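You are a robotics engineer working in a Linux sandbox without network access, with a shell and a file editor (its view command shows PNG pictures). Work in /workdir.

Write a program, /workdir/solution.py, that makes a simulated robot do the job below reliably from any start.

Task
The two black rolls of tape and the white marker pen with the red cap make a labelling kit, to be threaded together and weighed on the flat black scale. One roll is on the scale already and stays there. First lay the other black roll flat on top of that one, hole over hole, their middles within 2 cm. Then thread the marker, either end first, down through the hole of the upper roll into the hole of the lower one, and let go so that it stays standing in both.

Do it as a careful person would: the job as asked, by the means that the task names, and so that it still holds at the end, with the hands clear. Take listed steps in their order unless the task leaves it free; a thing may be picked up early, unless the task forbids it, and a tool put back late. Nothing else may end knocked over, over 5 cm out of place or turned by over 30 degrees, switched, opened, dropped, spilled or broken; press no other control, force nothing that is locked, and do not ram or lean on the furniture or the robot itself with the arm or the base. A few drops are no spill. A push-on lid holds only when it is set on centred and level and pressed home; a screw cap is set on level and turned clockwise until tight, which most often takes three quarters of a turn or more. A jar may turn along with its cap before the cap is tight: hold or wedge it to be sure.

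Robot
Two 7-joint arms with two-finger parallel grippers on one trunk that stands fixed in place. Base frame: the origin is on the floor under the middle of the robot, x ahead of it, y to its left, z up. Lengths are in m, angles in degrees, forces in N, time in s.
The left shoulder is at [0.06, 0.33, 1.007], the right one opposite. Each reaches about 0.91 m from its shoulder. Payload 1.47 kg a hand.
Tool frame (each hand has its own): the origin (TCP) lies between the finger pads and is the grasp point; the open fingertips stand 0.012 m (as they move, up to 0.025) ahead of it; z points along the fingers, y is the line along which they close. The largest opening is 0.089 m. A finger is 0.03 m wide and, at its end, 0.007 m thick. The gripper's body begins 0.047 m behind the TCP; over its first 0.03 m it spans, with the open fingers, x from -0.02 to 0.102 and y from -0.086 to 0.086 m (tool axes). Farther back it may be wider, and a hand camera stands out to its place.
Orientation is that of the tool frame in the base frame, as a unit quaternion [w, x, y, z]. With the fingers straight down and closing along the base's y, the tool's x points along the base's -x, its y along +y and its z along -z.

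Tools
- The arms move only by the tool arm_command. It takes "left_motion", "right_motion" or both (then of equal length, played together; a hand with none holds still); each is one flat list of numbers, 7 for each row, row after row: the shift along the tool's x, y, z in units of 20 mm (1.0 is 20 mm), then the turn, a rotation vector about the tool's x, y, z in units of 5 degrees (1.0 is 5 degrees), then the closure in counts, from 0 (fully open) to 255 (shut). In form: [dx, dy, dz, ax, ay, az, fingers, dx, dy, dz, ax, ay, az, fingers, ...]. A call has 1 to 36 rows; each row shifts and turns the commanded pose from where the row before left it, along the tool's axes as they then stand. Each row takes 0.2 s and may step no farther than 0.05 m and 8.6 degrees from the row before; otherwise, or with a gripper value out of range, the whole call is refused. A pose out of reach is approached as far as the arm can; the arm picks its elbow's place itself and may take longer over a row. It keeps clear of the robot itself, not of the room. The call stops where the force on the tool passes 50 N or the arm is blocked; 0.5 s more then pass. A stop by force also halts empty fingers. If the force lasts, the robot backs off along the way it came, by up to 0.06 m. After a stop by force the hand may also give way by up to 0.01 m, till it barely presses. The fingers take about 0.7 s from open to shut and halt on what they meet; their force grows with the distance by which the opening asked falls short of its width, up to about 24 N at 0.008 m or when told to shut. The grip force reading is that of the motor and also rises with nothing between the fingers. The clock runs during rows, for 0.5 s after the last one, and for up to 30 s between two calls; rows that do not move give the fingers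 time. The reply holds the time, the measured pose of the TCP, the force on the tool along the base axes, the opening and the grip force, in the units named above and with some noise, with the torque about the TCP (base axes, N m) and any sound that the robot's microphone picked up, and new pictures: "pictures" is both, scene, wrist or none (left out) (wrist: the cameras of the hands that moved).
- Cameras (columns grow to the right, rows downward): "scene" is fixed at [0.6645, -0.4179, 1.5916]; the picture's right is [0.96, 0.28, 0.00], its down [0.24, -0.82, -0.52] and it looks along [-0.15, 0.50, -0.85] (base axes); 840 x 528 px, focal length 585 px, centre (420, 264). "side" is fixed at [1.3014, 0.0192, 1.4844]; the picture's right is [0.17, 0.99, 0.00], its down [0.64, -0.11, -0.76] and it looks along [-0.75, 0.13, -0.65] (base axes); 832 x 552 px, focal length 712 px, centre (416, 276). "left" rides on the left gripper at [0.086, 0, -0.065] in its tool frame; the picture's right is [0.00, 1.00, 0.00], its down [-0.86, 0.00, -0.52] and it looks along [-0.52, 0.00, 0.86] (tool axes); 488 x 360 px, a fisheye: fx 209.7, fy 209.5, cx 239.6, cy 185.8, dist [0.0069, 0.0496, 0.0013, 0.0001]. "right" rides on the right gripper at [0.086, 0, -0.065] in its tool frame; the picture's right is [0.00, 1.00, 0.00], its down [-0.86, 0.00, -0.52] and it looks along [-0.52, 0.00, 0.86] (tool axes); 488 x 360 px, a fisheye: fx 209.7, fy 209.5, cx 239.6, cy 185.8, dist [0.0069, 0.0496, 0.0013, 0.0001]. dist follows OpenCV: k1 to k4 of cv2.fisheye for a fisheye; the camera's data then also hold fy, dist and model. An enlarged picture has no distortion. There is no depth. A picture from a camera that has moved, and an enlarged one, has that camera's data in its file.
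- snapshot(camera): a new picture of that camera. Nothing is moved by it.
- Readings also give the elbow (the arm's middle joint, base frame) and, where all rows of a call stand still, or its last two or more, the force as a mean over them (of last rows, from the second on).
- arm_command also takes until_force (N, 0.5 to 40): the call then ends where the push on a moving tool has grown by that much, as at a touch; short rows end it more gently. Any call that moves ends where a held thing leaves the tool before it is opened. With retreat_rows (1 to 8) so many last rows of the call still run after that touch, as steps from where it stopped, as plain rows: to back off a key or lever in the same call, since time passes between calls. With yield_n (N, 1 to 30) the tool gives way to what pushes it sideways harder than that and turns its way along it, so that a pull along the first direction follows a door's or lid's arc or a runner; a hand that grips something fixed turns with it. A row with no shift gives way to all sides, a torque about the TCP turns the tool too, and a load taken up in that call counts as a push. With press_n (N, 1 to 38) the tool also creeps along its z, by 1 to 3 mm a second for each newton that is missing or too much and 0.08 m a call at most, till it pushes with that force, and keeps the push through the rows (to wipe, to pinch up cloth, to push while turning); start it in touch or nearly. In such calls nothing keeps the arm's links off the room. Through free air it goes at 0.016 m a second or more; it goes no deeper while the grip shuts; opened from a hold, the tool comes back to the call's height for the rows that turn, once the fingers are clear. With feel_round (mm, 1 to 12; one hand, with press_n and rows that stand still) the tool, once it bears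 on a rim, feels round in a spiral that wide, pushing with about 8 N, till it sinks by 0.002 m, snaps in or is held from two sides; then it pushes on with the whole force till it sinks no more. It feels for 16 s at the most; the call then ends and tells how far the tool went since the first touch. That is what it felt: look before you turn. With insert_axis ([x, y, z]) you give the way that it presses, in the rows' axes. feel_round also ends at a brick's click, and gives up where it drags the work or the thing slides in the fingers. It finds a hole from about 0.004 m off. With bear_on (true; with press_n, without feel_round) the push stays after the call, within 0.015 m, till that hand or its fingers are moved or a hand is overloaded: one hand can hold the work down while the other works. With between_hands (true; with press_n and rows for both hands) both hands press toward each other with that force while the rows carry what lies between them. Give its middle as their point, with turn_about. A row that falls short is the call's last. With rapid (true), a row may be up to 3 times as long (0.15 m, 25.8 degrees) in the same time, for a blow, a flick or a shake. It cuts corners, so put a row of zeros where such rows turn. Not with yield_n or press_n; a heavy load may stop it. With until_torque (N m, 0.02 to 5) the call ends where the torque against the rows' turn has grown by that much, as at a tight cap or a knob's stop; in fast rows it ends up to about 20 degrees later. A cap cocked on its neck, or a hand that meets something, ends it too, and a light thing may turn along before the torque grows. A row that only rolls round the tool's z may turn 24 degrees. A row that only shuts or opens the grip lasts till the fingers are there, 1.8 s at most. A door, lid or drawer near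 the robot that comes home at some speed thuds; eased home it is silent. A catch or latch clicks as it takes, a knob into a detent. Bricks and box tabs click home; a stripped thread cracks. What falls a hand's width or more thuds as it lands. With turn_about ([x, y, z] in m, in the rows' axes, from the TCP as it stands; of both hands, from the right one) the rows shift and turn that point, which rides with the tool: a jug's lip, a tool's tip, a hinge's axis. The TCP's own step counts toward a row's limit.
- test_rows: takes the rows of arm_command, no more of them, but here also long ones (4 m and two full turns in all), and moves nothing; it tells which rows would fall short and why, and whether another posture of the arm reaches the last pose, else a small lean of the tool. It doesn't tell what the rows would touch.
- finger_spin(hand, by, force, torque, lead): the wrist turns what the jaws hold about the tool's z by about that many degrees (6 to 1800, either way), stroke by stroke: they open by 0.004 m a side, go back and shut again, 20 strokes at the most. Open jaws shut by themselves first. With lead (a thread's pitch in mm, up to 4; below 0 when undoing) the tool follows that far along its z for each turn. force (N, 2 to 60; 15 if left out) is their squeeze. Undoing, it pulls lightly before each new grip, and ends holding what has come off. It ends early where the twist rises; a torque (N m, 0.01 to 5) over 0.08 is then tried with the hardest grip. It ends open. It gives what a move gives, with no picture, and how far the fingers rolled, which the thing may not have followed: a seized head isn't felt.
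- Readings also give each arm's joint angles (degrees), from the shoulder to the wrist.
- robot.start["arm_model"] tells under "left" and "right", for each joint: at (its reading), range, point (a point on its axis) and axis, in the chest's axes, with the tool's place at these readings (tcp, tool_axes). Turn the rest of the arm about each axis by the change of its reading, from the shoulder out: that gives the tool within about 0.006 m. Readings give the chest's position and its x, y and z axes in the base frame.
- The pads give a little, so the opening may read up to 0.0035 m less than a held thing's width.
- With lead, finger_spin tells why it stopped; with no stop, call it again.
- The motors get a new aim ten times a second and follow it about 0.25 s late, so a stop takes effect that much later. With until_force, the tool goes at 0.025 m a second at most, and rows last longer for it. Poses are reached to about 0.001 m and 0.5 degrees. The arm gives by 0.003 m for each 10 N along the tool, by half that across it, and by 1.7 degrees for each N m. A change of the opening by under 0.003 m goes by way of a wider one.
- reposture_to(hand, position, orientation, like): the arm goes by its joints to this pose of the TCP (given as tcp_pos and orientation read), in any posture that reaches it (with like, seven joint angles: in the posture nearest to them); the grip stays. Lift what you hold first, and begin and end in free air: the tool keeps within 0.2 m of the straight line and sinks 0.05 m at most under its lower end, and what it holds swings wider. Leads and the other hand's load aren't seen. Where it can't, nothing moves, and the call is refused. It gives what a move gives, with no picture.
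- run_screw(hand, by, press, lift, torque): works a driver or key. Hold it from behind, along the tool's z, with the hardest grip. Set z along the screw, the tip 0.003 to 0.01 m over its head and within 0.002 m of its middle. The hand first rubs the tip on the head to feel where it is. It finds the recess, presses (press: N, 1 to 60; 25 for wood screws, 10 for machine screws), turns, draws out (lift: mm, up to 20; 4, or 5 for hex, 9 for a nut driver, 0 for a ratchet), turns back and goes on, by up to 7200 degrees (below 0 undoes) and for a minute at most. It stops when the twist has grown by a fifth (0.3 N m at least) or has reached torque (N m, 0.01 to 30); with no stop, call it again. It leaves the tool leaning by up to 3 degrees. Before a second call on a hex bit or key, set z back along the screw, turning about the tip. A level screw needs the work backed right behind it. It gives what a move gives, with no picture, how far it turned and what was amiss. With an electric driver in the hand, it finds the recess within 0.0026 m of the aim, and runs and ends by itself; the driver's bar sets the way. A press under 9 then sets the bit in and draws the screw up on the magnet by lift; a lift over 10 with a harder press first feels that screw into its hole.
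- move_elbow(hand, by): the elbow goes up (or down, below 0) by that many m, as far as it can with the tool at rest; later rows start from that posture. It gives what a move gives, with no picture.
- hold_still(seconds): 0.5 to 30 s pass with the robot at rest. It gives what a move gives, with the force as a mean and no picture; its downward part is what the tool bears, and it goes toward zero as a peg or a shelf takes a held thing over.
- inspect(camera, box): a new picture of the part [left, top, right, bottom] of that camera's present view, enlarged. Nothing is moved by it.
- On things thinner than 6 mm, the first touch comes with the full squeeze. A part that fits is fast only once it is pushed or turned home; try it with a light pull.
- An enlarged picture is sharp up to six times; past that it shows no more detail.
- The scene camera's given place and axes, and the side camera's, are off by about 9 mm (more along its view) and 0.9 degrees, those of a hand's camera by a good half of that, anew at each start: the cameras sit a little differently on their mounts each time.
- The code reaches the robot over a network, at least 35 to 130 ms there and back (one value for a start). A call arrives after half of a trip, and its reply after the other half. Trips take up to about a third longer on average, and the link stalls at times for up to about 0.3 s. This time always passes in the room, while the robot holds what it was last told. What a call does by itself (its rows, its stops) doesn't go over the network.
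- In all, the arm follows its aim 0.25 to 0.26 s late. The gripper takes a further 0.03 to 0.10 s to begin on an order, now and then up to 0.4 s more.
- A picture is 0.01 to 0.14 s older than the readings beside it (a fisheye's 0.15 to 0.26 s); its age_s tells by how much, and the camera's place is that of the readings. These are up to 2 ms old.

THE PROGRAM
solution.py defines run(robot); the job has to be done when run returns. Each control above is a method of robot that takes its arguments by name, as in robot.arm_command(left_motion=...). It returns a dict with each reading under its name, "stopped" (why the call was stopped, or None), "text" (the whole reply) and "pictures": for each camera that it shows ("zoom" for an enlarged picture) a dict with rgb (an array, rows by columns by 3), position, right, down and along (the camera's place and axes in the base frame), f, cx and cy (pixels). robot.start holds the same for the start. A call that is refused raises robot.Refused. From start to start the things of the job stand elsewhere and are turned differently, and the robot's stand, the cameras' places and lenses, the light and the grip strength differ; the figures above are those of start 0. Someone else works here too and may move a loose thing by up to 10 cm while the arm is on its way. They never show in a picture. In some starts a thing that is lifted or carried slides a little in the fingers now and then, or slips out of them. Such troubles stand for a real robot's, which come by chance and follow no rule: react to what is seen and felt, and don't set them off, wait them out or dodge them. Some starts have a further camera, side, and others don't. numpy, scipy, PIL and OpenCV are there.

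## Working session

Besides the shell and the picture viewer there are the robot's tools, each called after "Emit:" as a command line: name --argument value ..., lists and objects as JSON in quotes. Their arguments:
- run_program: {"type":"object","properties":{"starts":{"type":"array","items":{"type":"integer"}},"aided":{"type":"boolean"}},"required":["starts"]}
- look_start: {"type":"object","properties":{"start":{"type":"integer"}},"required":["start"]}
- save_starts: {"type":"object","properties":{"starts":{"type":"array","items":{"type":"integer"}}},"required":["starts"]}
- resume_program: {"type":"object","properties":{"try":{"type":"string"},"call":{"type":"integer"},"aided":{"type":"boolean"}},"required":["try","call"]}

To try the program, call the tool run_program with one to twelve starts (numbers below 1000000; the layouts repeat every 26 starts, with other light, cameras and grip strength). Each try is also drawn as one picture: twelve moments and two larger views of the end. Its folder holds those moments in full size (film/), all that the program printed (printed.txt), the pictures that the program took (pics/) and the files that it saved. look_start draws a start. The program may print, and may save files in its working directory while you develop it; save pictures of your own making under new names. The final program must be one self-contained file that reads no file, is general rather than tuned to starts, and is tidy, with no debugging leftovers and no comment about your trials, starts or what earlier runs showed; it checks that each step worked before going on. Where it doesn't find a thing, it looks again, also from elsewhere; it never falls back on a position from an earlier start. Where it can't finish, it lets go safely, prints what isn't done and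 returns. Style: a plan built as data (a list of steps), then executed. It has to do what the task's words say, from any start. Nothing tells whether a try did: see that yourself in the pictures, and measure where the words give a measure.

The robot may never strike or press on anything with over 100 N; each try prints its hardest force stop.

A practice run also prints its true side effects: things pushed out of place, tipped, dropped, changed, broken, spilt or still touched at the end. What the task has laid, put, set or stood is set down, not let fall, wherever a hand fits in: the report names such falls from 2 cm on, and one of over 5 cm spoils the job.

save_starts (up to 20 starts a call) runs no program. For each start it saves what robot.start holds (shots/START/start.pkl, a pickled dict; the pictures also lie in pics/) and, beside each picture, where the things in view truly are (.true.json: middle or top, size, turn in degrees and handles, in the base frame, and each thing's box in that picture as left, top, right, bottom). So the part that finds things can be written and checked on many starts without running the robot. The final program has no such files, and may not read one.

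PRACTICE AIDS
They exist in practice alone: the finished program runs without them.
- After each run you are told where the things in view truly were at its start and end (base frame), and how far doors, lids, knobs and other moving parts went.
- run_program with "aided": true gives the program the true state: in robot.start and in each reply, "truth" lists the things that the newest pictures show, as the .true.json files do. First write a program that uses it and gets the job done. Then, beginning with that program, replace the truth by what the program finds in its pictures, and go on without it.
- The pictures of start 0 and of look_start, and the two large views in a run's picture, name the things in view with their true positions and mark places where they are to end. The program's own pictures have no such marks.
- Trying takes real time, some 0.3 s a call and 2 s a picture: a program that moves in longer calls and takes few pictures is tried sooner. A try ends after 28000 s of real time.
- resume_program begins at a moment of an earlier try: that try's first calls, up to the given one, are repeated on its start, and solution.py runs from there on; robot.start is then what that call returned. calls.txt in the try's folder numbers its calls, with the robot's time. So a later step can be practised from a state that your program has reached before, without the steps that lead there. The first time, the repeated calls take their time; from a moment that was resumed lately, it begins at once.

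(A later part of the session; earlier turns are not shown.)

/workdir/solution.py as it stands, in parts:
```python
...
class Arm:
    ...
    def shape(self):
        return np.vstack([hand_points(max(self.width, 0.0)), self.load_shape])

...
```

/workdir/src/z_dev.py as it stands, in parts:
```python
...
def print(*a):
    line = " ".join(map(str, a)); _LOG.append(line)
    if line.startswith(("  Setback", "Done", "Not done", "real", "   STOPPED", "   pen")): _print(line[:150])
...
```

Emit:
run_program --starts '[76,77,78,79,80,81,82]'

```text
start 76: the program ran to its end; ended at 209 s after 123 calls; force stops 0; side effects: none; picture: runs/018_start76/film.png
truly, at the start (base frame, m): insulating tape middle [0.57, 0.35, 0.729], turned 98.0 degrees; insulating tape middle [0.54, -0.15, 0.747], turned -90.0 degrees; marker pen middle [0.524, 0.232, 0.729], turned 156.0 degrees; kitchen scale tare button middle [0.436, -0.205, 0.739], slid to -0.0 (shut 0.0, open 0.002); kitchen scale middle [0.522, -0.15, 0.729], turned -90.0 degrees
truly, at the end (base frame, m): insulating tape middle [0.541, -0.15, 0.766], turned 29.0 degrees; insulating tape middle [0.54, -0.15, 0.747], turned -90.0 degrees; marker pen middle [0.543, -0.149, 0.805], turned -110.0 degrees; kitchen scale tare button middle [0.436, -0.205, 0.739], slid to -0.0 (shut 0.0, open 0.002); kitchen scale middle [0.522, -0.15, 0.729], turned -90.0 degrees; paint brush middle [0.485, 0.78, 0.728], turned -86.0 degrees
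truly, parts that move: kitchen scale tare button slides from 0 (shut) to 2 (open) mm: -0 at the start, -0 to -0 on the way, -0 at the end; black stop button slides from 0 (shut) to 5 (open) mm: -0 at the start, -0 to -0 on the way, -0 at the end; station selector turns from 0 (shut) to 120 (open) degrees: 60 at the start, 60 to 60 on the way, 60 at the end; green start button slides from 0 (shut) to 5 (open) mm: -0 at the start, -0 to -0 on the way, -0 at the end; speed dial turns from 0 (shut) to 120 (open) degrees: 60 at the start, 60 to 60 on the way, 60 at the end; direction switch turns from 0 (shut) to 90 (open) degrees: 90 at the start, 90 to 90 on the way, 90 at the end; main switch turns from 0 (shut) to 90 (open) degrees: 90 at the start, 90 to 90 on the way, 90 at the end; red emergency stop slides from 0 (shut) to 8 (open) mm: 0 at the start, 0 to 0 on the way, 0 at the end
Step: find the two rolls and the marker
Step: measure the roll on the scale
Step: lay the loose roll on it, hole over hole
  Setback: the roll has been moved
Step: lay the loose roll on it, hole over hole
Step: thread the marker through both rolls
Step: move the hands clear
Done: the marker stands in both rolls on the scale.

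start 77: the program ran to its end; ended at 148 s after 90 calls; force stops 0; side effects: none; picture: runs/018_start77/film.png
truly, at the start (base frame, m): insulating tape middle [0.598, 0.065, 0.729], turned 57.0 degrees; insulating tape middle [0.668, -0.271, 0.747], turned -90.0 degrees; marker pen middle [0.666, -0.028, 0.729], turned -12.0 degrees; kitchen scale tare button middle [0.564, -0.326, 0.739], slid to -0.0 (shut 0.0, open 0.002); kitchen scale middle [0.65, -0.271, 0.729], turned -90.0 degrees; black stop button middle [0.8, 0.23, 0.779], slid to -0.0 (shut 0.0, open 0.005)
truly, at the end (base frame, m): insulating tape middle [0.667, -0.271, 0.766], turned 60.0 degrees; insulating tape middle [0.668, -0.271, 0.747], turned -90.0 degrees; marker pen middle [0.669, -0.27, 0.805], turned -79.0 degrees; kitchen scale tare button middle [0.564, -0.326, 0.739], slid to -0.0 (shut 0.0, open 0.002); kitchen scale middle [0.65, -0.271, 0.729], turned -90.0 degrees; paint brush middle [0.535, 0.78, 0.728], turned -86.0 degrees
truly, parts that move: kitchen scale tare button slides from 0 (shut) to 2 (open) mm: -0 at the start, -0 to -0 on the way, -0 at the end; black stop button slides from 0 (shut) to 5 (open) mm: -0 at the start, -0 to -0 on the way, -0 at the end; green start button slides from 0 (shut) to 5 (open) mm: -0 at the start, -0 to -0 on the way, -0 at the end; red emergency stop slides from 0 (shut) to 8 (open) mm: 0 at the start, 0 to 0 on the way, 0 at the end; station selector turns from 0 (shut) to 120 (open) degrees: 60 at the start, 60 to 60 on the way, 60 at the end; speed dial turns from 0 (shut) to 120 (open) degrees: 60 at the start, 60 to 60 on the way, 60 at the end
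Step: find the two rolls and the marker
Step: measure the roll on the scale
Step: lay the loose roll on it, hole over hole
Step: thread the marker through both rolls
Step: move the hands clear
Done: the marker stands in both rolls on the scale.

start 78: the program ran to its end; ended at 197 s after 118 calls; force stops 0; side effects: none; picture: runs/018_start78/film.png
truly, at the start (base frame, m): insulating tape middle [0.732, 0.317, 0.729], turned 119.0 degrees; insulating tape middle [0.681, -0.2, 0.747], turned -90.0 degrees; marker pen middle [0.66, 0.014, 0.729], turned -156.0 degrees; paint brush middle [0.585, 0.73, 0.728], turned -86.0 degrees; kitchen scale tare button middle [0.577, -0.255, 0.739], slid to -0.0 (shut 0.0, open 0.002); kitchen scale middle [0.663, -0.2, 0.729], turned -90.0 degrees; circuit board without a buzzer middle [0.72, 0.84, 0.726], turned -10.0 degrees
truly, at the end (base frame, m): insulating tape middle [0.682, -0.201, 0.766], turned 98.0 degrees; insulating tape middle [0.681, -0.2, 0.747], turned -90.0 degrees; marker pen middle [0.682, -0.202, 0.805], turned -15.0 degrees; kitchen scale tare button middle [0.577, -0.255, 0.739], slid to -0.0 (shut 0.0, open 0.002); paint brush middle [0.585, 0.73, 0.728], turned -86.0 degrees; kitchen scale middle [0.663, -0.2, 0.729], turned -90.0 degrees
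truly, parts that move: kitchen scale tare button slides from 0 (shut) to 2 (open) mm: -0 at the start, -0 to -0 on the way, -0 at the end; black stop button slides from 0 (shut) to 5 (open) mm: -0 at the start, -0 to -0 on the way, -0 at the end; station selector turns from 0 (shut) to 120 (open) degrees: 60 at the start, 60 to 60 on the way, 60 at the end; speed dial turns from 0 (shut) to 120 (open) degrees: 60 at the start, 60 to 60 on the way, 60 at the end; green start button slides from 0 (shut) to 5 (open) mm: -0 at the start, -0 to -0 on the way, -0 at the end; direction switch turns from 0 (shut) to 90 (open) degrees: 90 at the start, 90 to 90 on the way, 90 at the end; main switch turns from 0 (shut) to 90 (open) degrees: 90 at the start, 90 to 90 on the way, 90 at the end; red emergency stop slides from 0 (shut) to 8 (open) mm: 0 at the start, 0 to 0 on the way, 0 at the end
Step: find the two rolls and the marker
Step: measure the roll on the scale
Step: lay the loose roll on it, hole over hole
  Setback: the roll has been moved
Step: lay the loose roll on it, hole over hole
Step: thread the marker through both rolls
Step: move the hands clear
Done: the marker stands in both rolls on the scale.

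start 79: the program ran to its end; ended at 171 s after 104 calls; force stops 0; side effects: none; picture: runs/018_start79/film.png
truly, at the start (base frame, m): insulating tape middle [0.692, 0.233, 0.729], turned -94.0 degrees; insulating tape middle [0.668, -0.223, 0.747], turned -90.0 degrees; marker pen middle [0.703, 0.082, 0.729], turned -170.0 degrees; black stop button middle [0.8, 0.23, 0.779], slid to -0.0 (shut 0.0, open 0.005); green start button middle [0.8, 0.29, 0.779], slid to -0.0 (shut 0.0, open 0.005); kitchen scale tare button middle [0.564, -0.278, 0.739], slid to -0.0 (shut 0.0, open 0.002); station selector middle [0.8, 0.355, 0.784], turned to 60.0 degrees (shut 0.0, open 120.0); speed dial middle [0.8, 0.425, 0.784], turned to 60.0 degrees (shut 0.0, open 120.0); kitchen scale middle [0.65, -0.223, 0.729], turned -90.0 degrees; red emergency stop middle [0.895, 0.235, 0.799], slid to 0.0 (shut 0.0, open 0.008)
truly, at the end (base frame, m): insulating tape middle [0.669, -0.224, 0.766], turned -117.0 degrees; insulating tape middle [0.668, -0.223, 0.747], turned -90.0 degrees; marker pen middle [0.669, -0.227, 0.805], turned -17.0 degrees; kitchen scale tare button middle [0.564, -0.278, 0.739], slid to -0.0 (shut 0.0, open 0.002); paint brush middle [0.535, 0.78, 0.728], turned -86.0 degrees; kitchen scale middle [0.65, -0.223, 0.729], turned -90.0 degrees
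truly, parts that move: black stop button slides from 0 (shut) to 5 (open) mm: -0 at the start, -0 to -0 on the way, -0 at the end; green start button slides from 0 (shut) to 5 (open) mm: -0 at the start, -0 to -0 on the way, -0 at the end; kitchen scale tare button slides from 0 (shut) to 2 (open) mm: -0 at the start, -0 to -0 on the way, -0 at the end; station selector turns from 0 (shut) to 120 (open) degrees: 60 at the start, 60 to 60 on the way, 60 at the end; speed dial turns from 0 (shut) to 120 (open) degrees: 60 at the start, 60 to 60 on the way, 60 at the end; red emergency stop slides from 0 (shut) to 8 (open) mm: 0 at the start, 0 to 0 on the way, 0 at the end; right near clamp jaw slides from 0 (shut) to 60 (open) mm: 0.3 at the start, 0.3 to 0.3 on the way, 0.3 at the end; direction switch turns from 0 (shut) to 90 (open) degrees: 90 at the start, 90 to 90 on the way, 90 at the end
Step: find the two rolls and the marker
Step: measure the roll on the scale
Step: lay the loose roll on it, hole over hole
Step: thread the marker through both rolls
Step: move the hands clear
Done: the marker stands in both rolls on the scale.

start 80: the program ran to its end; ended at 150 s after 90 calls; force stops 0; side effects: none; picture: runs/018_start80/film.png
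truly, at the start (base frame, m): insulating tape middle [0.685, 0.181, 0.729], turned 121.0 degrees; insulating tape middle [0.668, -0.345, 0.747], turned -90.0 degrees; marker pen middle [0.517, -0.122, 0.729], turned 115.0 degrees; kitchen scale tare button middle [0.564, -0.4, 0.739], slid to -0.0 (shut 0.0, open 0.002); kitchen scale middle [0.65, -0.345, 0.729], turned -90.0 degrees; paint brush middle [0.535, 0.78, 0.728], turned -86.0 degrees
truly, at the end (base frame, m): insulating tape middle [0.668, -0.346, 0.766], turned 111.0 degrees; insulating tape middle [0.668, -0.345, 0.747], turned -90.0 degrees; marker pen middle [0.667, -0.345, 0.805], turned -77.0 degrees; kitchen scale tare button middle [0.564, -0.4, 0.739], slid to -0.0 (shut 0.0, open 0.002); kitchen scale middle [0.65, -0.345, 0.729], turned -90.0 degrees; paint brush middle [0.535, 0.78, 0.728], turned -86.0 degrees
truly, parts that move: kitchen scale tare button slides from 0 (shut) to 2 (open) mm: -0 at the start, -0 to -0 on the way, -0 at the end; right near clamp jaw slides from 0 (shut) to 60 (open) mm: 0.3 at the start, 0.3 to 0.3 on the way, 0.3 at the end; black stop button slides from 0 (shut) to 5 (open) mm: -0 at the start, -0 to -0 on the way, -0 at the end; red emergency stop slides from 0 (shut) to 8 (open) mm: 0 at the start, 0 to 0 on the way, 0 at the end; green start button slides from 0 (shut) to 5 (open) mm: -0 at the start, -0 to -0 on the way, -0 at the end; station selector turns from 0 (shut) to 120 (open) degrees: 60 at the start, 60 to 60 on the way, 60 at the end; speed dial turns from 0 (shut) to 120 (open) degrees: 60 at the start, 60 to 60 on the way, 60 at the end; left near clamp jaw slides from 0 (shut) to 60 (open) mm: 0.3 at the start, 0.3 to 0.3 on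 the way, 0.3 at the end
Step: find the two rolls and the marker
Step: measure the roll on the scale
Step: lay the loose roll on it, hole over hole
Step: thread the marker through both rolls
Step: move the hands clear
Done: the marker stands in both rolls on the scale.

start 81: the program ran to its end; ended at 230 s after 153 calls; force stops 0; side effects: none; picture: runs/018_start81/film.png
truly, at the start (base frame, m): insulating tape middle [0.862, 0.034, 0.729], turned 87.0 degrees; insulating tape middle [0.718, -0.264, 0.747], turned -90.0 degrees; marker pen middle [0.604, -0.08, 0.729], turned 69.0 degrees; kitchen scale tare button middle [0.614, -0.319, 0.739], slid to -0.0 (shut 0.0, open 0.002); kitchen scale middle [0.7, -0.264, 0.729], turned -90.0 degrees; black stop button middle [0.85, 0.23, 0.779], slid to -0.0 (shut 0.0, open 0.005); green start button middle [0.85, 0.29, 0.779], slid to -0.0 (shut 0.0, open 0.005); station selector middle [0.85, 0.355, 0.784], turned to 60.0 degrees (shut 0.0, open 120.0)
truly, at the end (base frame, m): insulating tape middle [0.718, -0.264, 0.766], turned 95.0 degrees; insulating tape middle [0.718, -0.264, 0.747], turned -90.0 degrees; marker pen middle [0.718, -0.262, 0.805], turned -19.0 degrees; kitchen scale tare button middle [0.614, -0.319, 0.739], slid to -0.0 (shut 0.0, open 0.002)
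truly, parts that move: kitchen scale tare button slides from 0 (shut) to 2 (open) mm: -0 at the start, -0 to -0 on the way, -0 at the end; black stop button slides from 0 (shut) to 5 (open) mm: -0 at the start, -0 to -0 on the way, -0 at the end; green start button slides from 0 (shut) to 5 (open) mm: -0 at the start, -0 to -0 on the way, -0 at the end; station selector turns from 0 (shut) to 120 (open) degrees: 60 at the start, 60 to 60 on the way, 60 at the end; right near clamp jaw slides from 0 (shut) to 60 (open) mm: 0.3 at the start, 0.3 to 0.3 on the way, 0.3 at the end; speed dial turns from 0 (shut) to 120 (open) degrees: 60 at the start, 60 to 60 on the way, 60 at the end; direction switch turns from 0 (shut) to 90 (open) degrees: 90 at the start, 90 to 90 on the way, 90 at the end; red emergency stop slides from 0 (shut) to 8 (open) mm: 0 at the start, 0 to 0 on the way, 0 at the end
Step: find the two rolls and the marker
Step: measure the roll on the scale
Step: lay the loose roll on it, hole over hole
Step: lay the loose roll on it, hole over hole
  Setback: the roll has been moved
Step: lay the loose roll on it, hole over hole
Step: thread the marker through both rolls
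Step: move the hands clear
Done: the marker stands in both rolls on the scale.

start 82: the program ran to its end; ended at 264 s after 169 calls; force stops 0; side effects: none; picture: runs/018_start82/film.png
truly, at the start (base frame, m): insulating tape middle [0.809, 0.112, 0.729], turned 167.0 degrees; insulating tape middle [0.668, -0.239, 0.747], turned -90.0 degrees; marker pen middle [0.598, -0.098, 0.729], turned 173.0 degrees; kitchen scale tare button middle [0.564, -0.294, 0.739], slid to -0.0 (shut 0.0, open 0.002); paint brush middle [0.535, 0.83, 0.728], turned -86.0 degrees; main switch middle [0.8, 0.615, 0.784], turned to 90.0 degrees (shut 0.0, open 90.0); direction switch middle [0.8, 0.545, 0.784], turned to 90.0 degrees (shut 0.0, open 90.0); kitchen scale middle [0.65, -0.239, 0.729], turned -90.0 degrees; right clamp valve middle [0.8, 0.745, 0.784], turned to 0.0 degrees (shut 0.0, open 90.0); speed dial middle [0.8, 0.475, 0.784], turned to 60.0 degrees (shut 0.0, open 120.0); station selector middle [0.8, 0.405, 0.784], turned to 60.0 degrees (shut 0.0, open 120.0); left clamp valve middle [0.8, 0.845, 0.784], turned to 0.0 degrees (shut 0.0, open 90.0)
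truly, at the end (base frame, m): insulating tape middle [0.669, -0.238, 0.766], turned 126.0 degrees; insulating tape middle [0.669, -0.239, 0.747], turned -90.0 degrees; marker pen middle [0.667, -0.24, 0.805], turned -59.0 degrees; kitchen scale tare button middle [0.564, -0.294, 0.739], slid to -0.0 (shut 0.0, open 0.002); kitchen scale middle [0.65, -0.239, 0.729], turned -90.0 degrees
truly, parts that move: kitchen scale tare button slides from 0 (shut) to 2 (open) mm: -0 at the start, -0 to -0 on the way, -0 at the end; main switch turns from 0 (shut) to 90 (open) degrees: 90 at the start, 90 to 90 on the way, 90 at the end; direction switch turns from 0 (shut) to 90 (open) degrees: 90 at the start, 90 to 90 on the way, 90 at the end; right clamp valve turns from 0 (shut) to 90 (open) degrees: 0 at the start, 0 to 0 on the way, 0 at the end; speed dial turns from 0 (shut) to 120 (open) degrees: 60 at the start, 60 to 60 on the way, 60 at the end; station selector turns from 0 (shut) to 120 (open) degrees: 60 at the start, 60 to 60 on the way, 60 at the end; left clamp valve turns from 0 (shut) to 90 (open) degrees: 0 at the start, 0 to 0 on the way, 0 at the end; right near clamp jaw slides from 0 (shut) to 60 (open) mm: 0.3 at the start, 0.3 to 0.3 on the way, 0.3 at the end
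Step: find the two rolls and the marker
Step: measure the roll on the scale
Step: lay the loose roll on it, hole over hole
  Setback: it slipped out of the fingers
Step: lay the loose roll on it, hole over hole
  Setback: it slipped out of the fingers
Step: lay the loose roll on it, hole over hole
  Setback: it slipped out of the fingers
Step: lay the loose roll on it, hole over hole
Step: thread the marker through both rolls
Step: move the hands clear
Done: the marker stands in both rolls on the scale.
```

Emit:
run_program --starts '[83,84,85,86,87,88,89]'

```text
start 83: the program ran to its end; ended at 167 s after 107 calls; force stops 0; side effects: none; picture: runs/019_start83/film.png
truly, at the start (base frame, m): insulating tape middle [0.645, 0.348, 0.729], turned -139.0 degrees; insulating tape middle [0.718, -0.056, 0.747], turned -90.0 degrees; marker pen middle [0.626, 0.171, 0.729], turned 142.0 degrees; kitchen scale tare button middle [0.614, -0.111, 0.739], slid to -0.0 (shut 0.0, open 0.002); kitchen scale middle [0.7, -0.056, 0.729], turned -90.0 degrees
truly, at the end (base frame, m): insulating tape middle [0.719, -0.056, 0.766], turned -141.0 degrees; insulating tape middle [0.718, -0.056, 0.747], turned -90.0 degrees; marker pen middle [0.718, -0.058, 0.805], turned -65.0 degrees; kitchen scale tare button middle [0.614, -0.111, 0.739], slid to -0.0 (shut 0.0, open 0.002)
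truly, parts that move: kitchen scale tare button slides from 0 (shut) to 2 (open) mm: -0 at the start, -0 to -0 on the way, -0 at the end; black stop button slides from 0 (shut) to 5 (open) mm: -0 at the start, -0 to -0 on the way, -0 at the end; green start button slides from 0 (shut) to 5 (open) mm: -0 at the start, -0 to -0 on the way, -0 at the end; red emergency stop slides from 0 (shut) to 8 (open) mm: 0 at the start, 0 to 0 on the way, 0 at the end; station selector turns from 0 (shut) to 120 (open) degrees: 60 at the start, 60 to 60 on the way, 60 at the end; speed dial turns from 0 (shut) to 120 (open) degrees: 60 at the start, 60 to 60 on the way, 60 at the end; direction switch turns from 0 (shut) to 90 (open) degrees: 90 at the start, 90 to 90 on the way, 90 at the end; main switch turns from 0 (shut) to 90 (open) degrees: 90 at the start, 90 to 90 on the way, 90 at the end
Step: find the two rolls and the marker
Step: measure the roll on the scale
Step: lay the loose roll on it, hole over hole
Step: thread the marker through both rolls
Step: move the hands clear
Done: the marker stands in both rolls on the scale.

start 84: the program ran to its end; ended at 154 s after 92 calls; force stops 0; side effects: none; picture: runs/019_start84/film.png
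truly, at the start (base frame, m): insulating tape middle [0.796, -0.007, 0.729], turned 64.0 degrees; insulating tape middle [0.668, -0.329, 0.747], turned -90.0 degrees; marker pen middle [0.538, -0.013, 0.729], turned -49.0 degrees; kitchen scale tare button middle [0.564, -0.384, 0.739], slid to -0.0 (shut 0.0, open 0.002); kitchen scale middle [0.65, -0.329, 0.729], turned -90.0 degrees
truly, at the end (base frame, m): insulating tape middle [0.668, -0.328, 0.766], turned 88.0 degrees; insulating tape middle [0.668, -0.329, 0.747], turned -90.0 degrees; marker pen middle [0.669, -0.33, 0.805], turned -15.0 degrees; kitchen scale tare button middle [0.564, -0.384, 0.739], slid to -0.0 (shut 0.0, open 0.002); paint brush middle [0.535, 0.73, 0.728], turned -86.0 degrees; kitchen scale middle [0.65, -0.329, 0.729], turned -90.0 degrees
truly, parts that move: kitchen scale tare button slides from 0 (shut) to 2 (open) mm: -0 at the start, -0 to -0 on the way, -0 at the end; black stop button slides from 0 (shut) to 5 (open) mm: -0 at the start, -0 to -0 on the way, -0 at the end; red emergency stop slides from 0 (shut) to 8 (open) mm: 0 at the start, 0 to 0 on the way, 0 at the end; green start button slides from 0 (shut) to 5 (open) mm: -0 at the start, -0 to -0 on the way, -0 at the end; left near clamp jaw slides from 0 (shut) to 60 (open) mm: 0.3 at the start, 0.3 to 0.3 on the way, 0.3 at the end; station selector turns from 0 (shut) to 120 (open) degrees: 60 at the start, 60 to 60 on the way, 60 at the end
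Step: find the two rolls and the marker
Step: measure the roll on the scale
Step: lay the loose roll on it, hole over hole
Step: thread the marker through both rolls
Step: move the hands clear
Done: the marker stands in both rolls on the scale.

start 85: the program ran to its end; ended at 192 s after 116 calls; force stops 0; side effects: none; picture: runs/019_start85/film.png
truly, at the start (base frame, m): insulating tape middle [0.71, 0.02, 0.729], turned -64.0 degrees; insulating tape middle [0.618, -0.357, 0.747], turned -90.0 degrees; marker pen middle [0.585, -0.071, 0.729], turned 54.0 degrees; kitchen scale tare button middle [0.514, -0.412, 0.739], slid to -0.0 (shut 0.0, open 0.002); kitchen scale middle [0.6, -0.357, 0.729], turned -90.0 degrees; black stop button middle [0.75, 0.18, 0.779], slid to -0.0 (shut 0.0, open 0.005); green start button middle [0.75, 0.24, 0.779], slid to -0.0 (shut 0.0, open 0.005); station selector middle [0.75, 0.305, 0.784], turned to 60.0 degrees (shut 0.0, open 120.0); number five board carrier middle [0.765, -0.157, 0.733], turned 0.0 degrees
truly, at the end (base frame, m): insulating tape middle [0.619, -0.357, 0.766], turned -98.0 degrees; insulating tape middle [0.618, -0.357, 0.747], turned -90.0 degrees; marker pen middle [0.621, -0.357, 0.805], turned -87.0 degrees; kitchen scale tare button middle [0.514, -0.412, 0.739], slid to -0.0 (shut 0.0, open 0.002); paint brush middle [0.485, 0.73, 0.728], turned -86.0 degrees; kitchen scale middle [0.6, -0.357, 0.729], turned -90.0 degrees
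truly, parts that move: kitchen scale tare button slides from 0 (shut) to 2 (open) mm: -0 at the start, -0 to -0 on the way, -0 at the end; black stop button slides from 0 (shut) to 5 (open) mm: -0 at the start, -0 to -0 on the way, -0 at the end; green start button slides from 0 (shut) to 5 (open) mm: -0 at the start, -0 to -0 on the way, -0 at the end; station selector turns from 0 (shut) to 120 (open) degrees: 60 at the start, 60 to 60 on the way, 60 at the end; speed dial turns from 0 (shut) to 120 (open) degrees: 60 at the start, 60 to 60 on the way, 60 at the end; direction switch turns from 0 (shut) to 90 (open) degrees: 90 at the start, 90 to 90 on the way, 90 at the end; red emergency stop slides from 0 (shut) to 8 (open) mm: 0 at the start, 0 to 0 on the way, 0 at the end; left near clamp jaw slides from 0 (shut) to 60 (open) mm: 0.3 at the start, 0.3 to 0.3 on the way, 0.3 at the end
Step: find the two rolls and the marker
Step: measure the roll on the scale
Step: lay the loose roll on it, hole over hole
Step: thread the marker through both rolls
  Setback: it slipped out of the fingers
Step: thread the marker through both rolls
Step: move the hands clear
Done: the marker stands in both rolls on the scale.

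start 86: the program ran to its end; ended at 187 s after 125 calls; force stops 0; side effects: none; picture: runs/019_start86/film.png
truly, at the start (base frame, m): insulating tape middle [0.642, 0.308, 0.729], turned -38.0 degrees; insulating tape middle [0.668, -0.117, 0.747], turned -90.0 degrees; marker pen middle [0.533, 0.103, 0.729], turned -134.0 degrees; kitchen scale tare button middle [0.564, -0.172, 0.739], slid to -0.0 (shut 0.0, open 0.002); station selector middle [0.8, 0.355, 0.784], turned to 60.0 degrees (shut 0.0, open 120.0); green start button middle [0.8, 0.29, 0.779], slid to -0.0 (shut 0.0, open 0.005); black stop button middle [0.8, 0.23, 0.779], slid to -0.0 (shut 0.0, open 0.005); speed dial middle [0.8, 0.425, 0.784], turned to 60.0 degrees (shut 0.0, open 120.0); direction switch middle [0.8, 0.495, 0.784], turned to 90.0 degrees (shut 0.0, open 90.0); kitchen scale middle [0.65, -0.117, 0.729], turned -90.0 degrees; red emergency stop middle [0.895, 0.235, 0.799], slid to 0.0 (shut 0.0, open 0.008); main switch middle [0.8, 0.565, 0.784], turned to 90.0 degrees (shut 0.0, open 90.0); number five board carrier middle [0.815, 0.083, 0.733], turned 0.0 degrees; left cylinder cable middle [0.982, 0.209, 0.851]
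truly, at the end (base frame, m): insulating tape middle [0.585, -0.077, 0.766], turned -44.0 degrees; insulating tape middle [0.586, -0.076, 0.747], turned -91.0 degrees; marker pen middle [0.584, -0.077, 0.805], turned -93.0 degrees; kitchen scale tare button middle [0.564, -0.172, 0.739], slid to -0.0 (shut 0.0, open 0.002); paint brush middle [0.535, 0.78, 0.728], turned -86.0 degrees
truly, parts that move: kitchen scale tare button slides from 0 (shut) to 2 (open) mm: -0 at the start, -0 to -0 on the way, -0 at the end; station selector turns from 0 (shut) to 120 (open) degrees: 60 at the start, 60 to 60 on the way, 60 at the end; green start button slides from 0 (shut) to 5 (open) mm: -0 at the start, -0 to -0 on the way, -0 at the end; black stop button slides from 0 (shut) to 5 (open) mm: -0 at the start, -0 to -0 on the way, -0 at the end; speed dial turns from 0 (shut) to 120 (open) degrees: 60 at the start, 60 to 60 on the way, 60 at the end; direction switch turns from 0 (shut) to 90 (open) degrees: 90 at the start, 90 to 90 on the way, 90 at the end; red emergency stop slides from 0 (shut) to 8 (open) mm: 0 at the start, 0 to 0 on the way, 0 at the end; main switch turns from 0 (shut) to 90 (open) degrees: 90 at the start, 90 to 90 on the way, 90 at the end
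Step: find the two rolls and the marker
Step: measure the roll on the scale
  Setback: a roll is not where it was
Step: find the two rolls and the marker
Step: measure the roll on the scale
Step: lay the loose roll on it, hole over hole
Step: thread the marker through both rolls
Step: move the hands clear
Done: the marker stands in both rolls on the scale.

start 87: the program ran to its end; ended at 163 s after 99 calls; force stops 0; side effects: none; picture: runs/019_start87/film.png
truly, at the start (base frame, m): insulating tape middle [0.534, 0.034, 0.729], turned -80.0 degrees; insulating tape middle [0.664, -0.15, 0.747], turned -90.0 degrees; marker pen middle [0.548, 0.132, 0.729], turned -2.0 degrees; black stop button middle [0.75, 0.23, 0.779], slid to -0.0 (shut 0.0, open 0.005); kitchen scale tare button middle [0.56, -0.205, 0.739], slid to -0.0 (shut 0.0, open 0.002); green start button middle [0.75, 0.29, 0.779], slid to -0.0 (shut 0.0, open 0.005); station selector middle [0.75, 0.355, 0.784], turned to 60.0 degrees (shut 0.0, open 120.0); kitchen scale middle [0.646, -0.15, 0.729], turned -90.0 degrees; speed dial middle [0.75, 0.425, 0.784], turned to 60.0 degrees (shut 0.0, open 120.0); red emergency stop middle [0.845, 0.235, 0.799], slid to 0.0 (shut 0.0, open 0.008); direction switch middle [0.75, 0.495, 0.784], turned to 90.0 degrees (shut 0.0, open 90.0); number five board carrier middle [0.811, 0.05, 0.733], turned 0.0 degrees
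truly, at the end (base frame, m): insulating tape middle [0.665, -0.15, 0.766], turned -97.0 degrees; insulating tape middle [0.664, -0.15, 0.747], turned -90.0 degrees; marker pen middle [0.665, -0.149, 0.805], turned -48.0 degrees; kitchen scale tare button middle [0.56, -0.205, 0.739], slid to -0.0 (shut 0.0, open 0.002); paint brush middle [0.485, 0.78, 0.728], turned -86.0 degrees
truly, parts that move: black stop button slides from 0 (shut) to 5 (open) mm: -0 at the start, -0 to -0 on the way, -0 at the end; kitchen scale tare button slides from 0 (shut) to 2 (open) mm: -0 at the start, -0 to -0 on the way, -0 at the end; green start button slides from 0 (shut) to 5 (open) mm: -0 at the start, -0 to -0 on the way, -0 at the end; station selector turns from 0 (shut) to 120 (open) degrees: 60 at the start, 60 to 60 on the way, 60 at the end; speed dial turns from 0 (shut) to 120 (open) degrees: 60 at the start, 60 to 60 on the way, 60 at the end; red emergency stop slides from 0 (shut) to 8 (open) mm: 0 at the start, 0 to 0 on the way, 0 at the end; direction switch turns from 0 (shut) to 90 (open) degrees: 90 at the start, 90 to 90 on the way, 90 at the end; right near clamp jaw slides from 0 (shut) to 60 (open) mm: 0.3 at the start, 0.3 to 0.3 on the way, 0.3 at the end
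Step: find the two rolls and the marker
Step: measure the roll on the scale
Step: lay the loose roll on it, hole over hole
  Setback: the roll has been moved
Step: lay the loose roll on it, hole over hole
Step: thread the marker through both rolls
Step: move the hands clear
Done: the marker stands in both rolls on the scale.

start 88: the program ran to its end; ended at 318 s after 201 calls; force stops 0; side effects: none; picture: runs/019_start88/film.png
truly, at the start (base frame, m): insulating tape middle [0.755, -0.038, 0.729], turned 134.0 degrees; insulating tape middle [0.668, -0.386, 0.747], turned -90.0 degrees; marker pen middle [0.602, -0.115, 0.729], turned -7.0 degrees; kitchen scale tare button middle [0.564, -0.441, 0.739], slid to -0.0 (shut 0.0, open 0.002); kitchen scale middle [0.65, -0.386, 0.729], turned -90.0 degrees
truly, at the end (base frame, m): insulating tape middle [0.669, -0.387, 0.766], turned 133.0 degrees; insulating tape middle [0.668, -0.386, 0.747], turned -90.0 degrees; marker pen middle [0.668, -0.385, 0.805], turned 57.0 degrees; kitchen scale tare button middle [0.564, -0.441, 0.739], slid to -0.0 (shut 0.0, open 0.002); paint brush middle [0.535, 0.73, 0.728], turned -86.0 degrees; kitchen scale middle [0.65, -0.386, 0.729], turned -90.0 degrees
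truly, parts that move: kitchen scale tare button slides from 0 (shut) to 2 (open) mm: -0 at the start, -0 to -0 on the way, -0 at the end; right near clamp jaw slides from 0 (shut) to 60 (open) mm: 0.3 at the start, 0.3 to 0.3 on the way, 0.3 at the end; black stop button slides from 0 (shut) to 5 (open) mm: -0 at the start, -0 to -0 on the way, -0 at the end; red emergency stop slides from 0 (shut) to 8 (open) mm: 0 at the start, 0 to 0 on the way, 0 at the end; green start button slides from 0 (shut) to 5 (open) mm: -0 at the start, -0 to -0 on the way, -0 at the end; station selector turns from 0 (shut) to 120 (open) degrees: 60 at the start, 60 to 60 on the way, 60 at the end; speed dial turns from 0 (shut) to 120 (open) degrees: 60 at the start, 60 to 60 on the way, 60 at the end
Step: find the two rolls and the marker
Step: measure the roll on the scale
Step: lay the loose roll on it, hole over hole
  Setback: the roll has been moved
Step: lay the loose roll on it, hole over hole
  Setback: it slipped out of the fingers
Step: lay the loose roll on it, hole over hole
Step: thread the marker through both rolls
  Setback: it slipped out of the fingers
Step: thread the marker through both rolls
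  Setback: it slipped out of the fingers
Step: thread the marker through both rolls
  Setback: it slipped out of the fingers
Step: thread the marker through both rolls
  Setback: it slipped out of the fingers
Step: thread the marker through both rolls
Step: move the hands clear
Done: the marker stands in both rolls on the scale.

start 89: the program ran to its end; ended at 170 s after 111 calls; force stops 0; side effects: none; picture: runs/019_start89/film.png
truly, at the start (base frame, m): insulating tape middle [0.686, 0.054, 0.729], turned 126.0 degrees; insulating tape middle [0.668, -0.171, 0.747], turned -90.0 degrees; marker pen middle [0.626, 0.221, 0.729], turned 59.0 degrees; kitchen scale tare button middle [0.564, -0.226, 0.739], slid to -0.0 (shut 0.0, open 0.002); kitchen scale middle [0.65, -0.171, 0.729], turned -90.0 degrees
truly, at the end (base frame, m): insulating tape middle [0.669, -0.171, 0.766], turned 129.0 degrees; insulating tape middle [0.668, -0.171, 0.747], turned -90.0 degrees; marker pen middle [0.67, -0.172, 0.805], turned -53.0 degrees; kitchen scale tare button middle [0.564, -0.226, 0.739], slid to -0.0 (shut 0.0, open 0.002); paint brush middle [0.535, 0.73, 0.728], turned -86.0 degrees
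truly, parts that move: kitchen scale tare button slides from 0 (shut) to 2 (open) mm: -0 at the start, -0 to -0 on the way, -0 at the end; black stop button slides from 0 (shut) to 5 (open) mm: -0 at the start, -0 to -0 on the way, -0 at the end; green start button slides from 0 (shut) to 5 (open) mm: -0 at the start, -0 to -0 on the way, -0 at the end; red emergency stop slides from 0 (shut) to 8 (open) mm: 0 at the start, 0 to 0 on the way, 0 at the end; station selector turns from 0 (shut) to 120 (open) degrees: 60 at the start, 60 to 60 on the way, 60 at the end; speed dial turns from 0 (shut) to 120 (open) degrees: 60 at the start, 60 to 60 on the way, 60 at the end; direction switch turns from 0 (shut) to 90 (open) degrees: 90 at the start, 90 to 90 on the way, 90 at the end; main switch turns from 0 (shut) to 90 (open) degrees: 90 at the start, 90 to 90 on the way, 90 at the end
Step: find the two rolls and the marker
Step: measure the roll on the scale
Step: lay the loose roll on it, hole over hole
Step: thread the marker through both rolls
  Setback: the pen has been moved
Step: thread the marker through both rolls
Step: move the hands clear
Done: the marker stands in both rolls on the scale.
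```

```bash
cd /workdir && md5sum solution.py runs/01[789]_*/solution.py | cut -d' ' -f1 | sort | uniq -c; for d in runs/01[789]_*; do n=$(grep -c "slipped" $d/printed.txt); [ $n -gt 0 ] && echo -n "${d: -2}:$n "; done; echo; cat runs/01[789]_*/printed.txt | grep -v Step | sort | uniq -c; python3 - <<'E'
import cv2,glob,numpy as np
T=[]
for d in sorted(glob.glob('runs/01[789]_*')):
    im=cv2.imread(d+'/film.png')[600:,:638]
    m=(im[...,0]>200)&(im[...,2]>200)&(im[...,1]<70)
    ys,xs=np.nonzero(m); 
    f=sorted(glob.glob(d+'/film/*'))
    big=cv2.imread(f[-1]); s=big.shape[1]/638
    cx,cy=int(np.median(xs)*s),int(np.median(ys)*s)
    big=cv2.copyMakeBorder(big,150,150,150,150,cv2.BORDER_CONSTANT)
    t=cv2.resize(big[cy+150-100:cy+150+60,cx+150-80:cx+150+80],(200,200),interpolation=cv2.INTER_CUBIC)
    cv2.putText(t,d[-2:],(4,18),0,0.6,(0,255,255),2); T.append(t)
print(f[-3:],big.shape)
T+=[T[0]*0]*(28-len(T))
cv2.imwrite('tmp/ends.png',np.vstack([np.hstack(T[i:i+7]) for i in range(0,28,7)]))
E
```

```text
     27 cc4dcd611ccc36b11fe35971f221cf80
65:1 70:4 72:2 75:1 82:3 85:1 88:5 
      4   Setback: a roll is not where it was
     17   Setback: it slipped out of the fingers
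      3   Setback: the pen has been moved
      6   Setback: the roll has been moved
     26 Done: the marker stands in both rolls on the scale.
['runs/019_start89/film/09_140s.png', 'runs/019_start89/film/10_158s.png', 'runs/019_start89/film/11_170s.png'] (700, 940, 3)
```

View /workdir/tmp/ends.png

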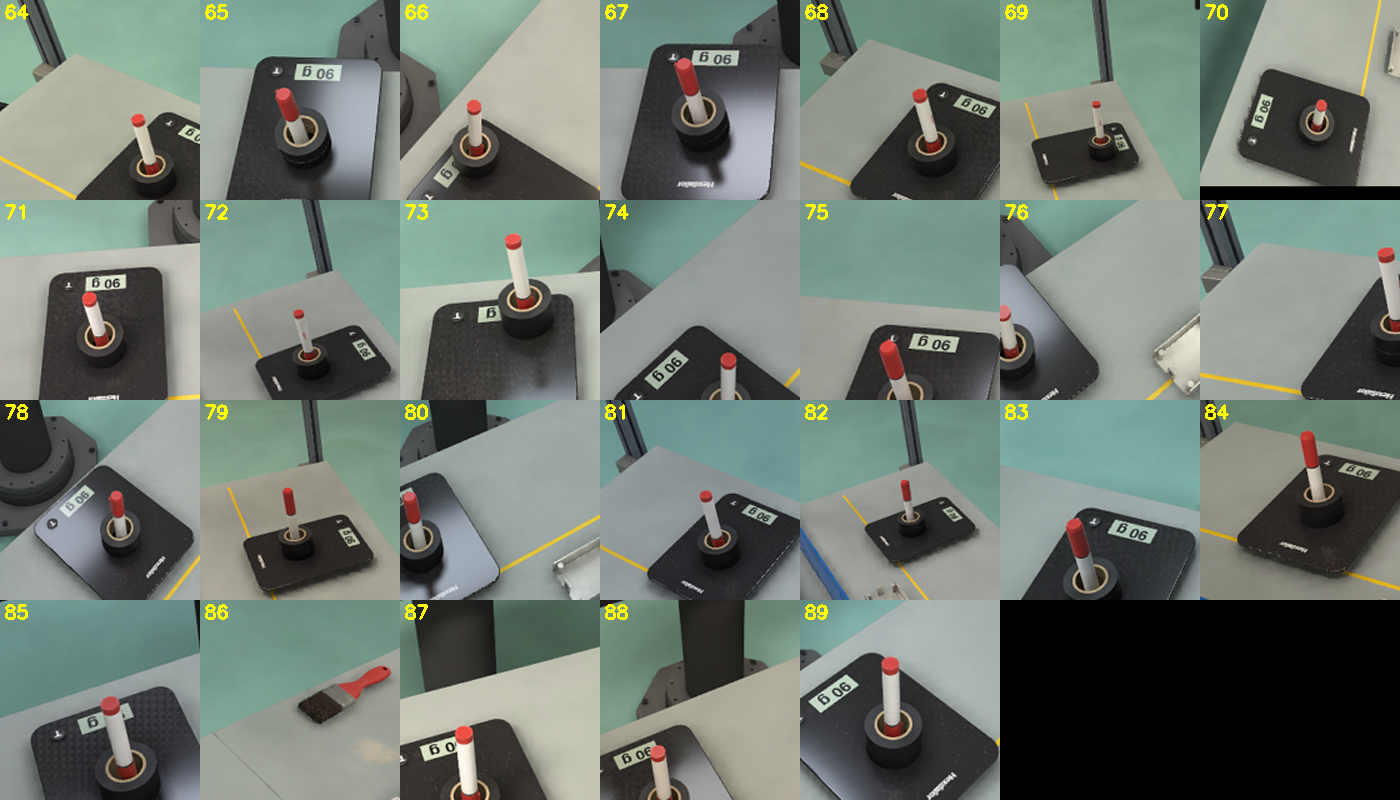

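```bash
cd /workdir && python3 - <<'E'
import cv2,glob,numpy as np
T=[]
for n in (74,86,87,88):
    t=cv2.resize(cv2.imread(sorted(glob.glob(f'runs/01[789]_start{n}/film/*'))[-1]),(660,480)); cv2.putText(t,str(n),(4,22),0,0.8,(0,255,255),2); T.append(t)
cv2.imwrite('tmp/ends2.png',np.vstack([np.hstack(T[:2]),np.hstack(T[2:])]))
E
```

```text
(no output)
```

View /workdir/tmp/ends2.png

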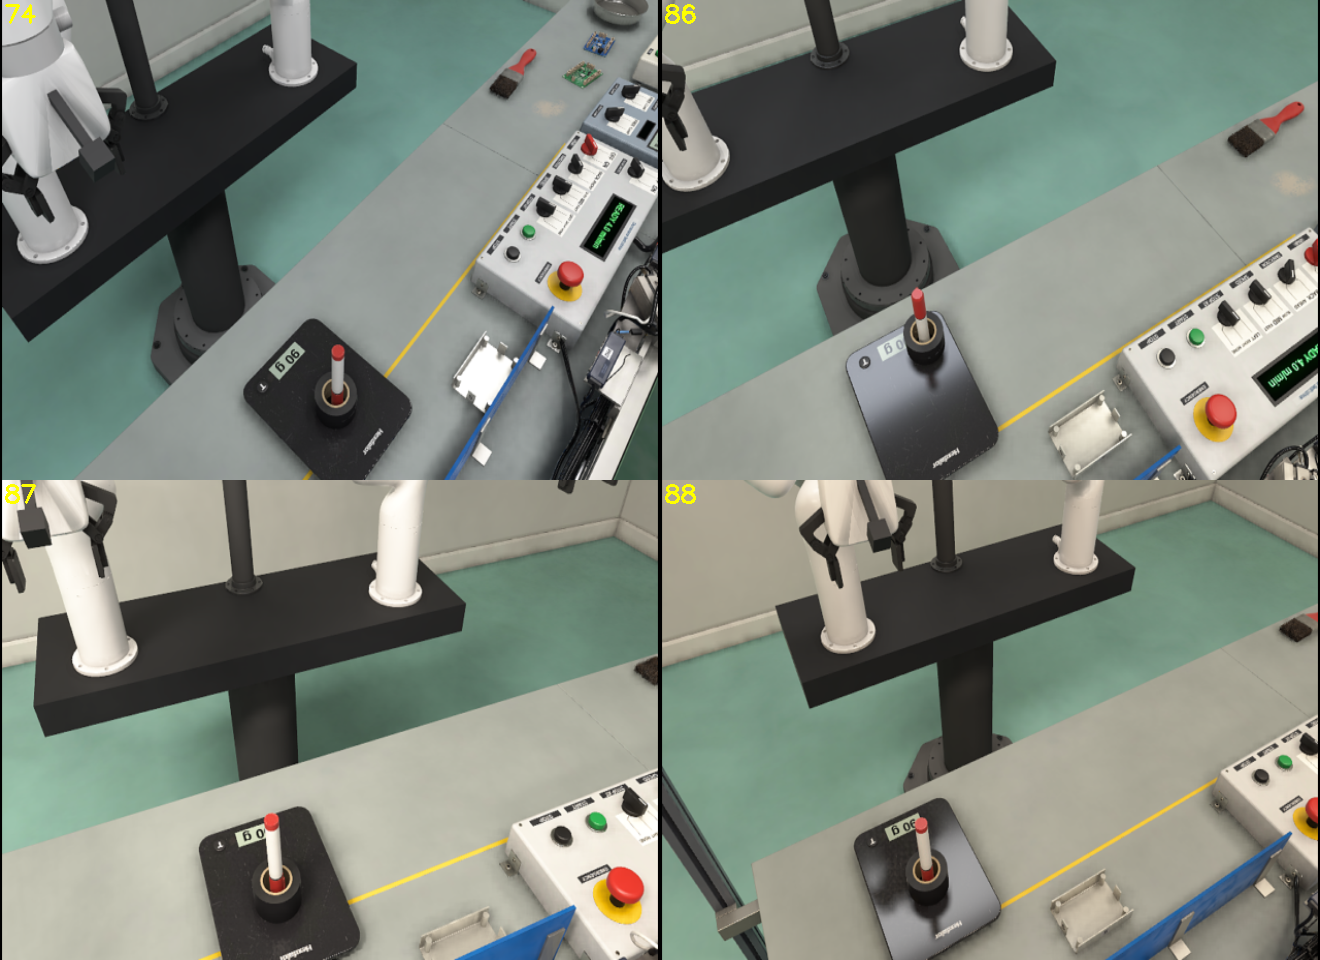

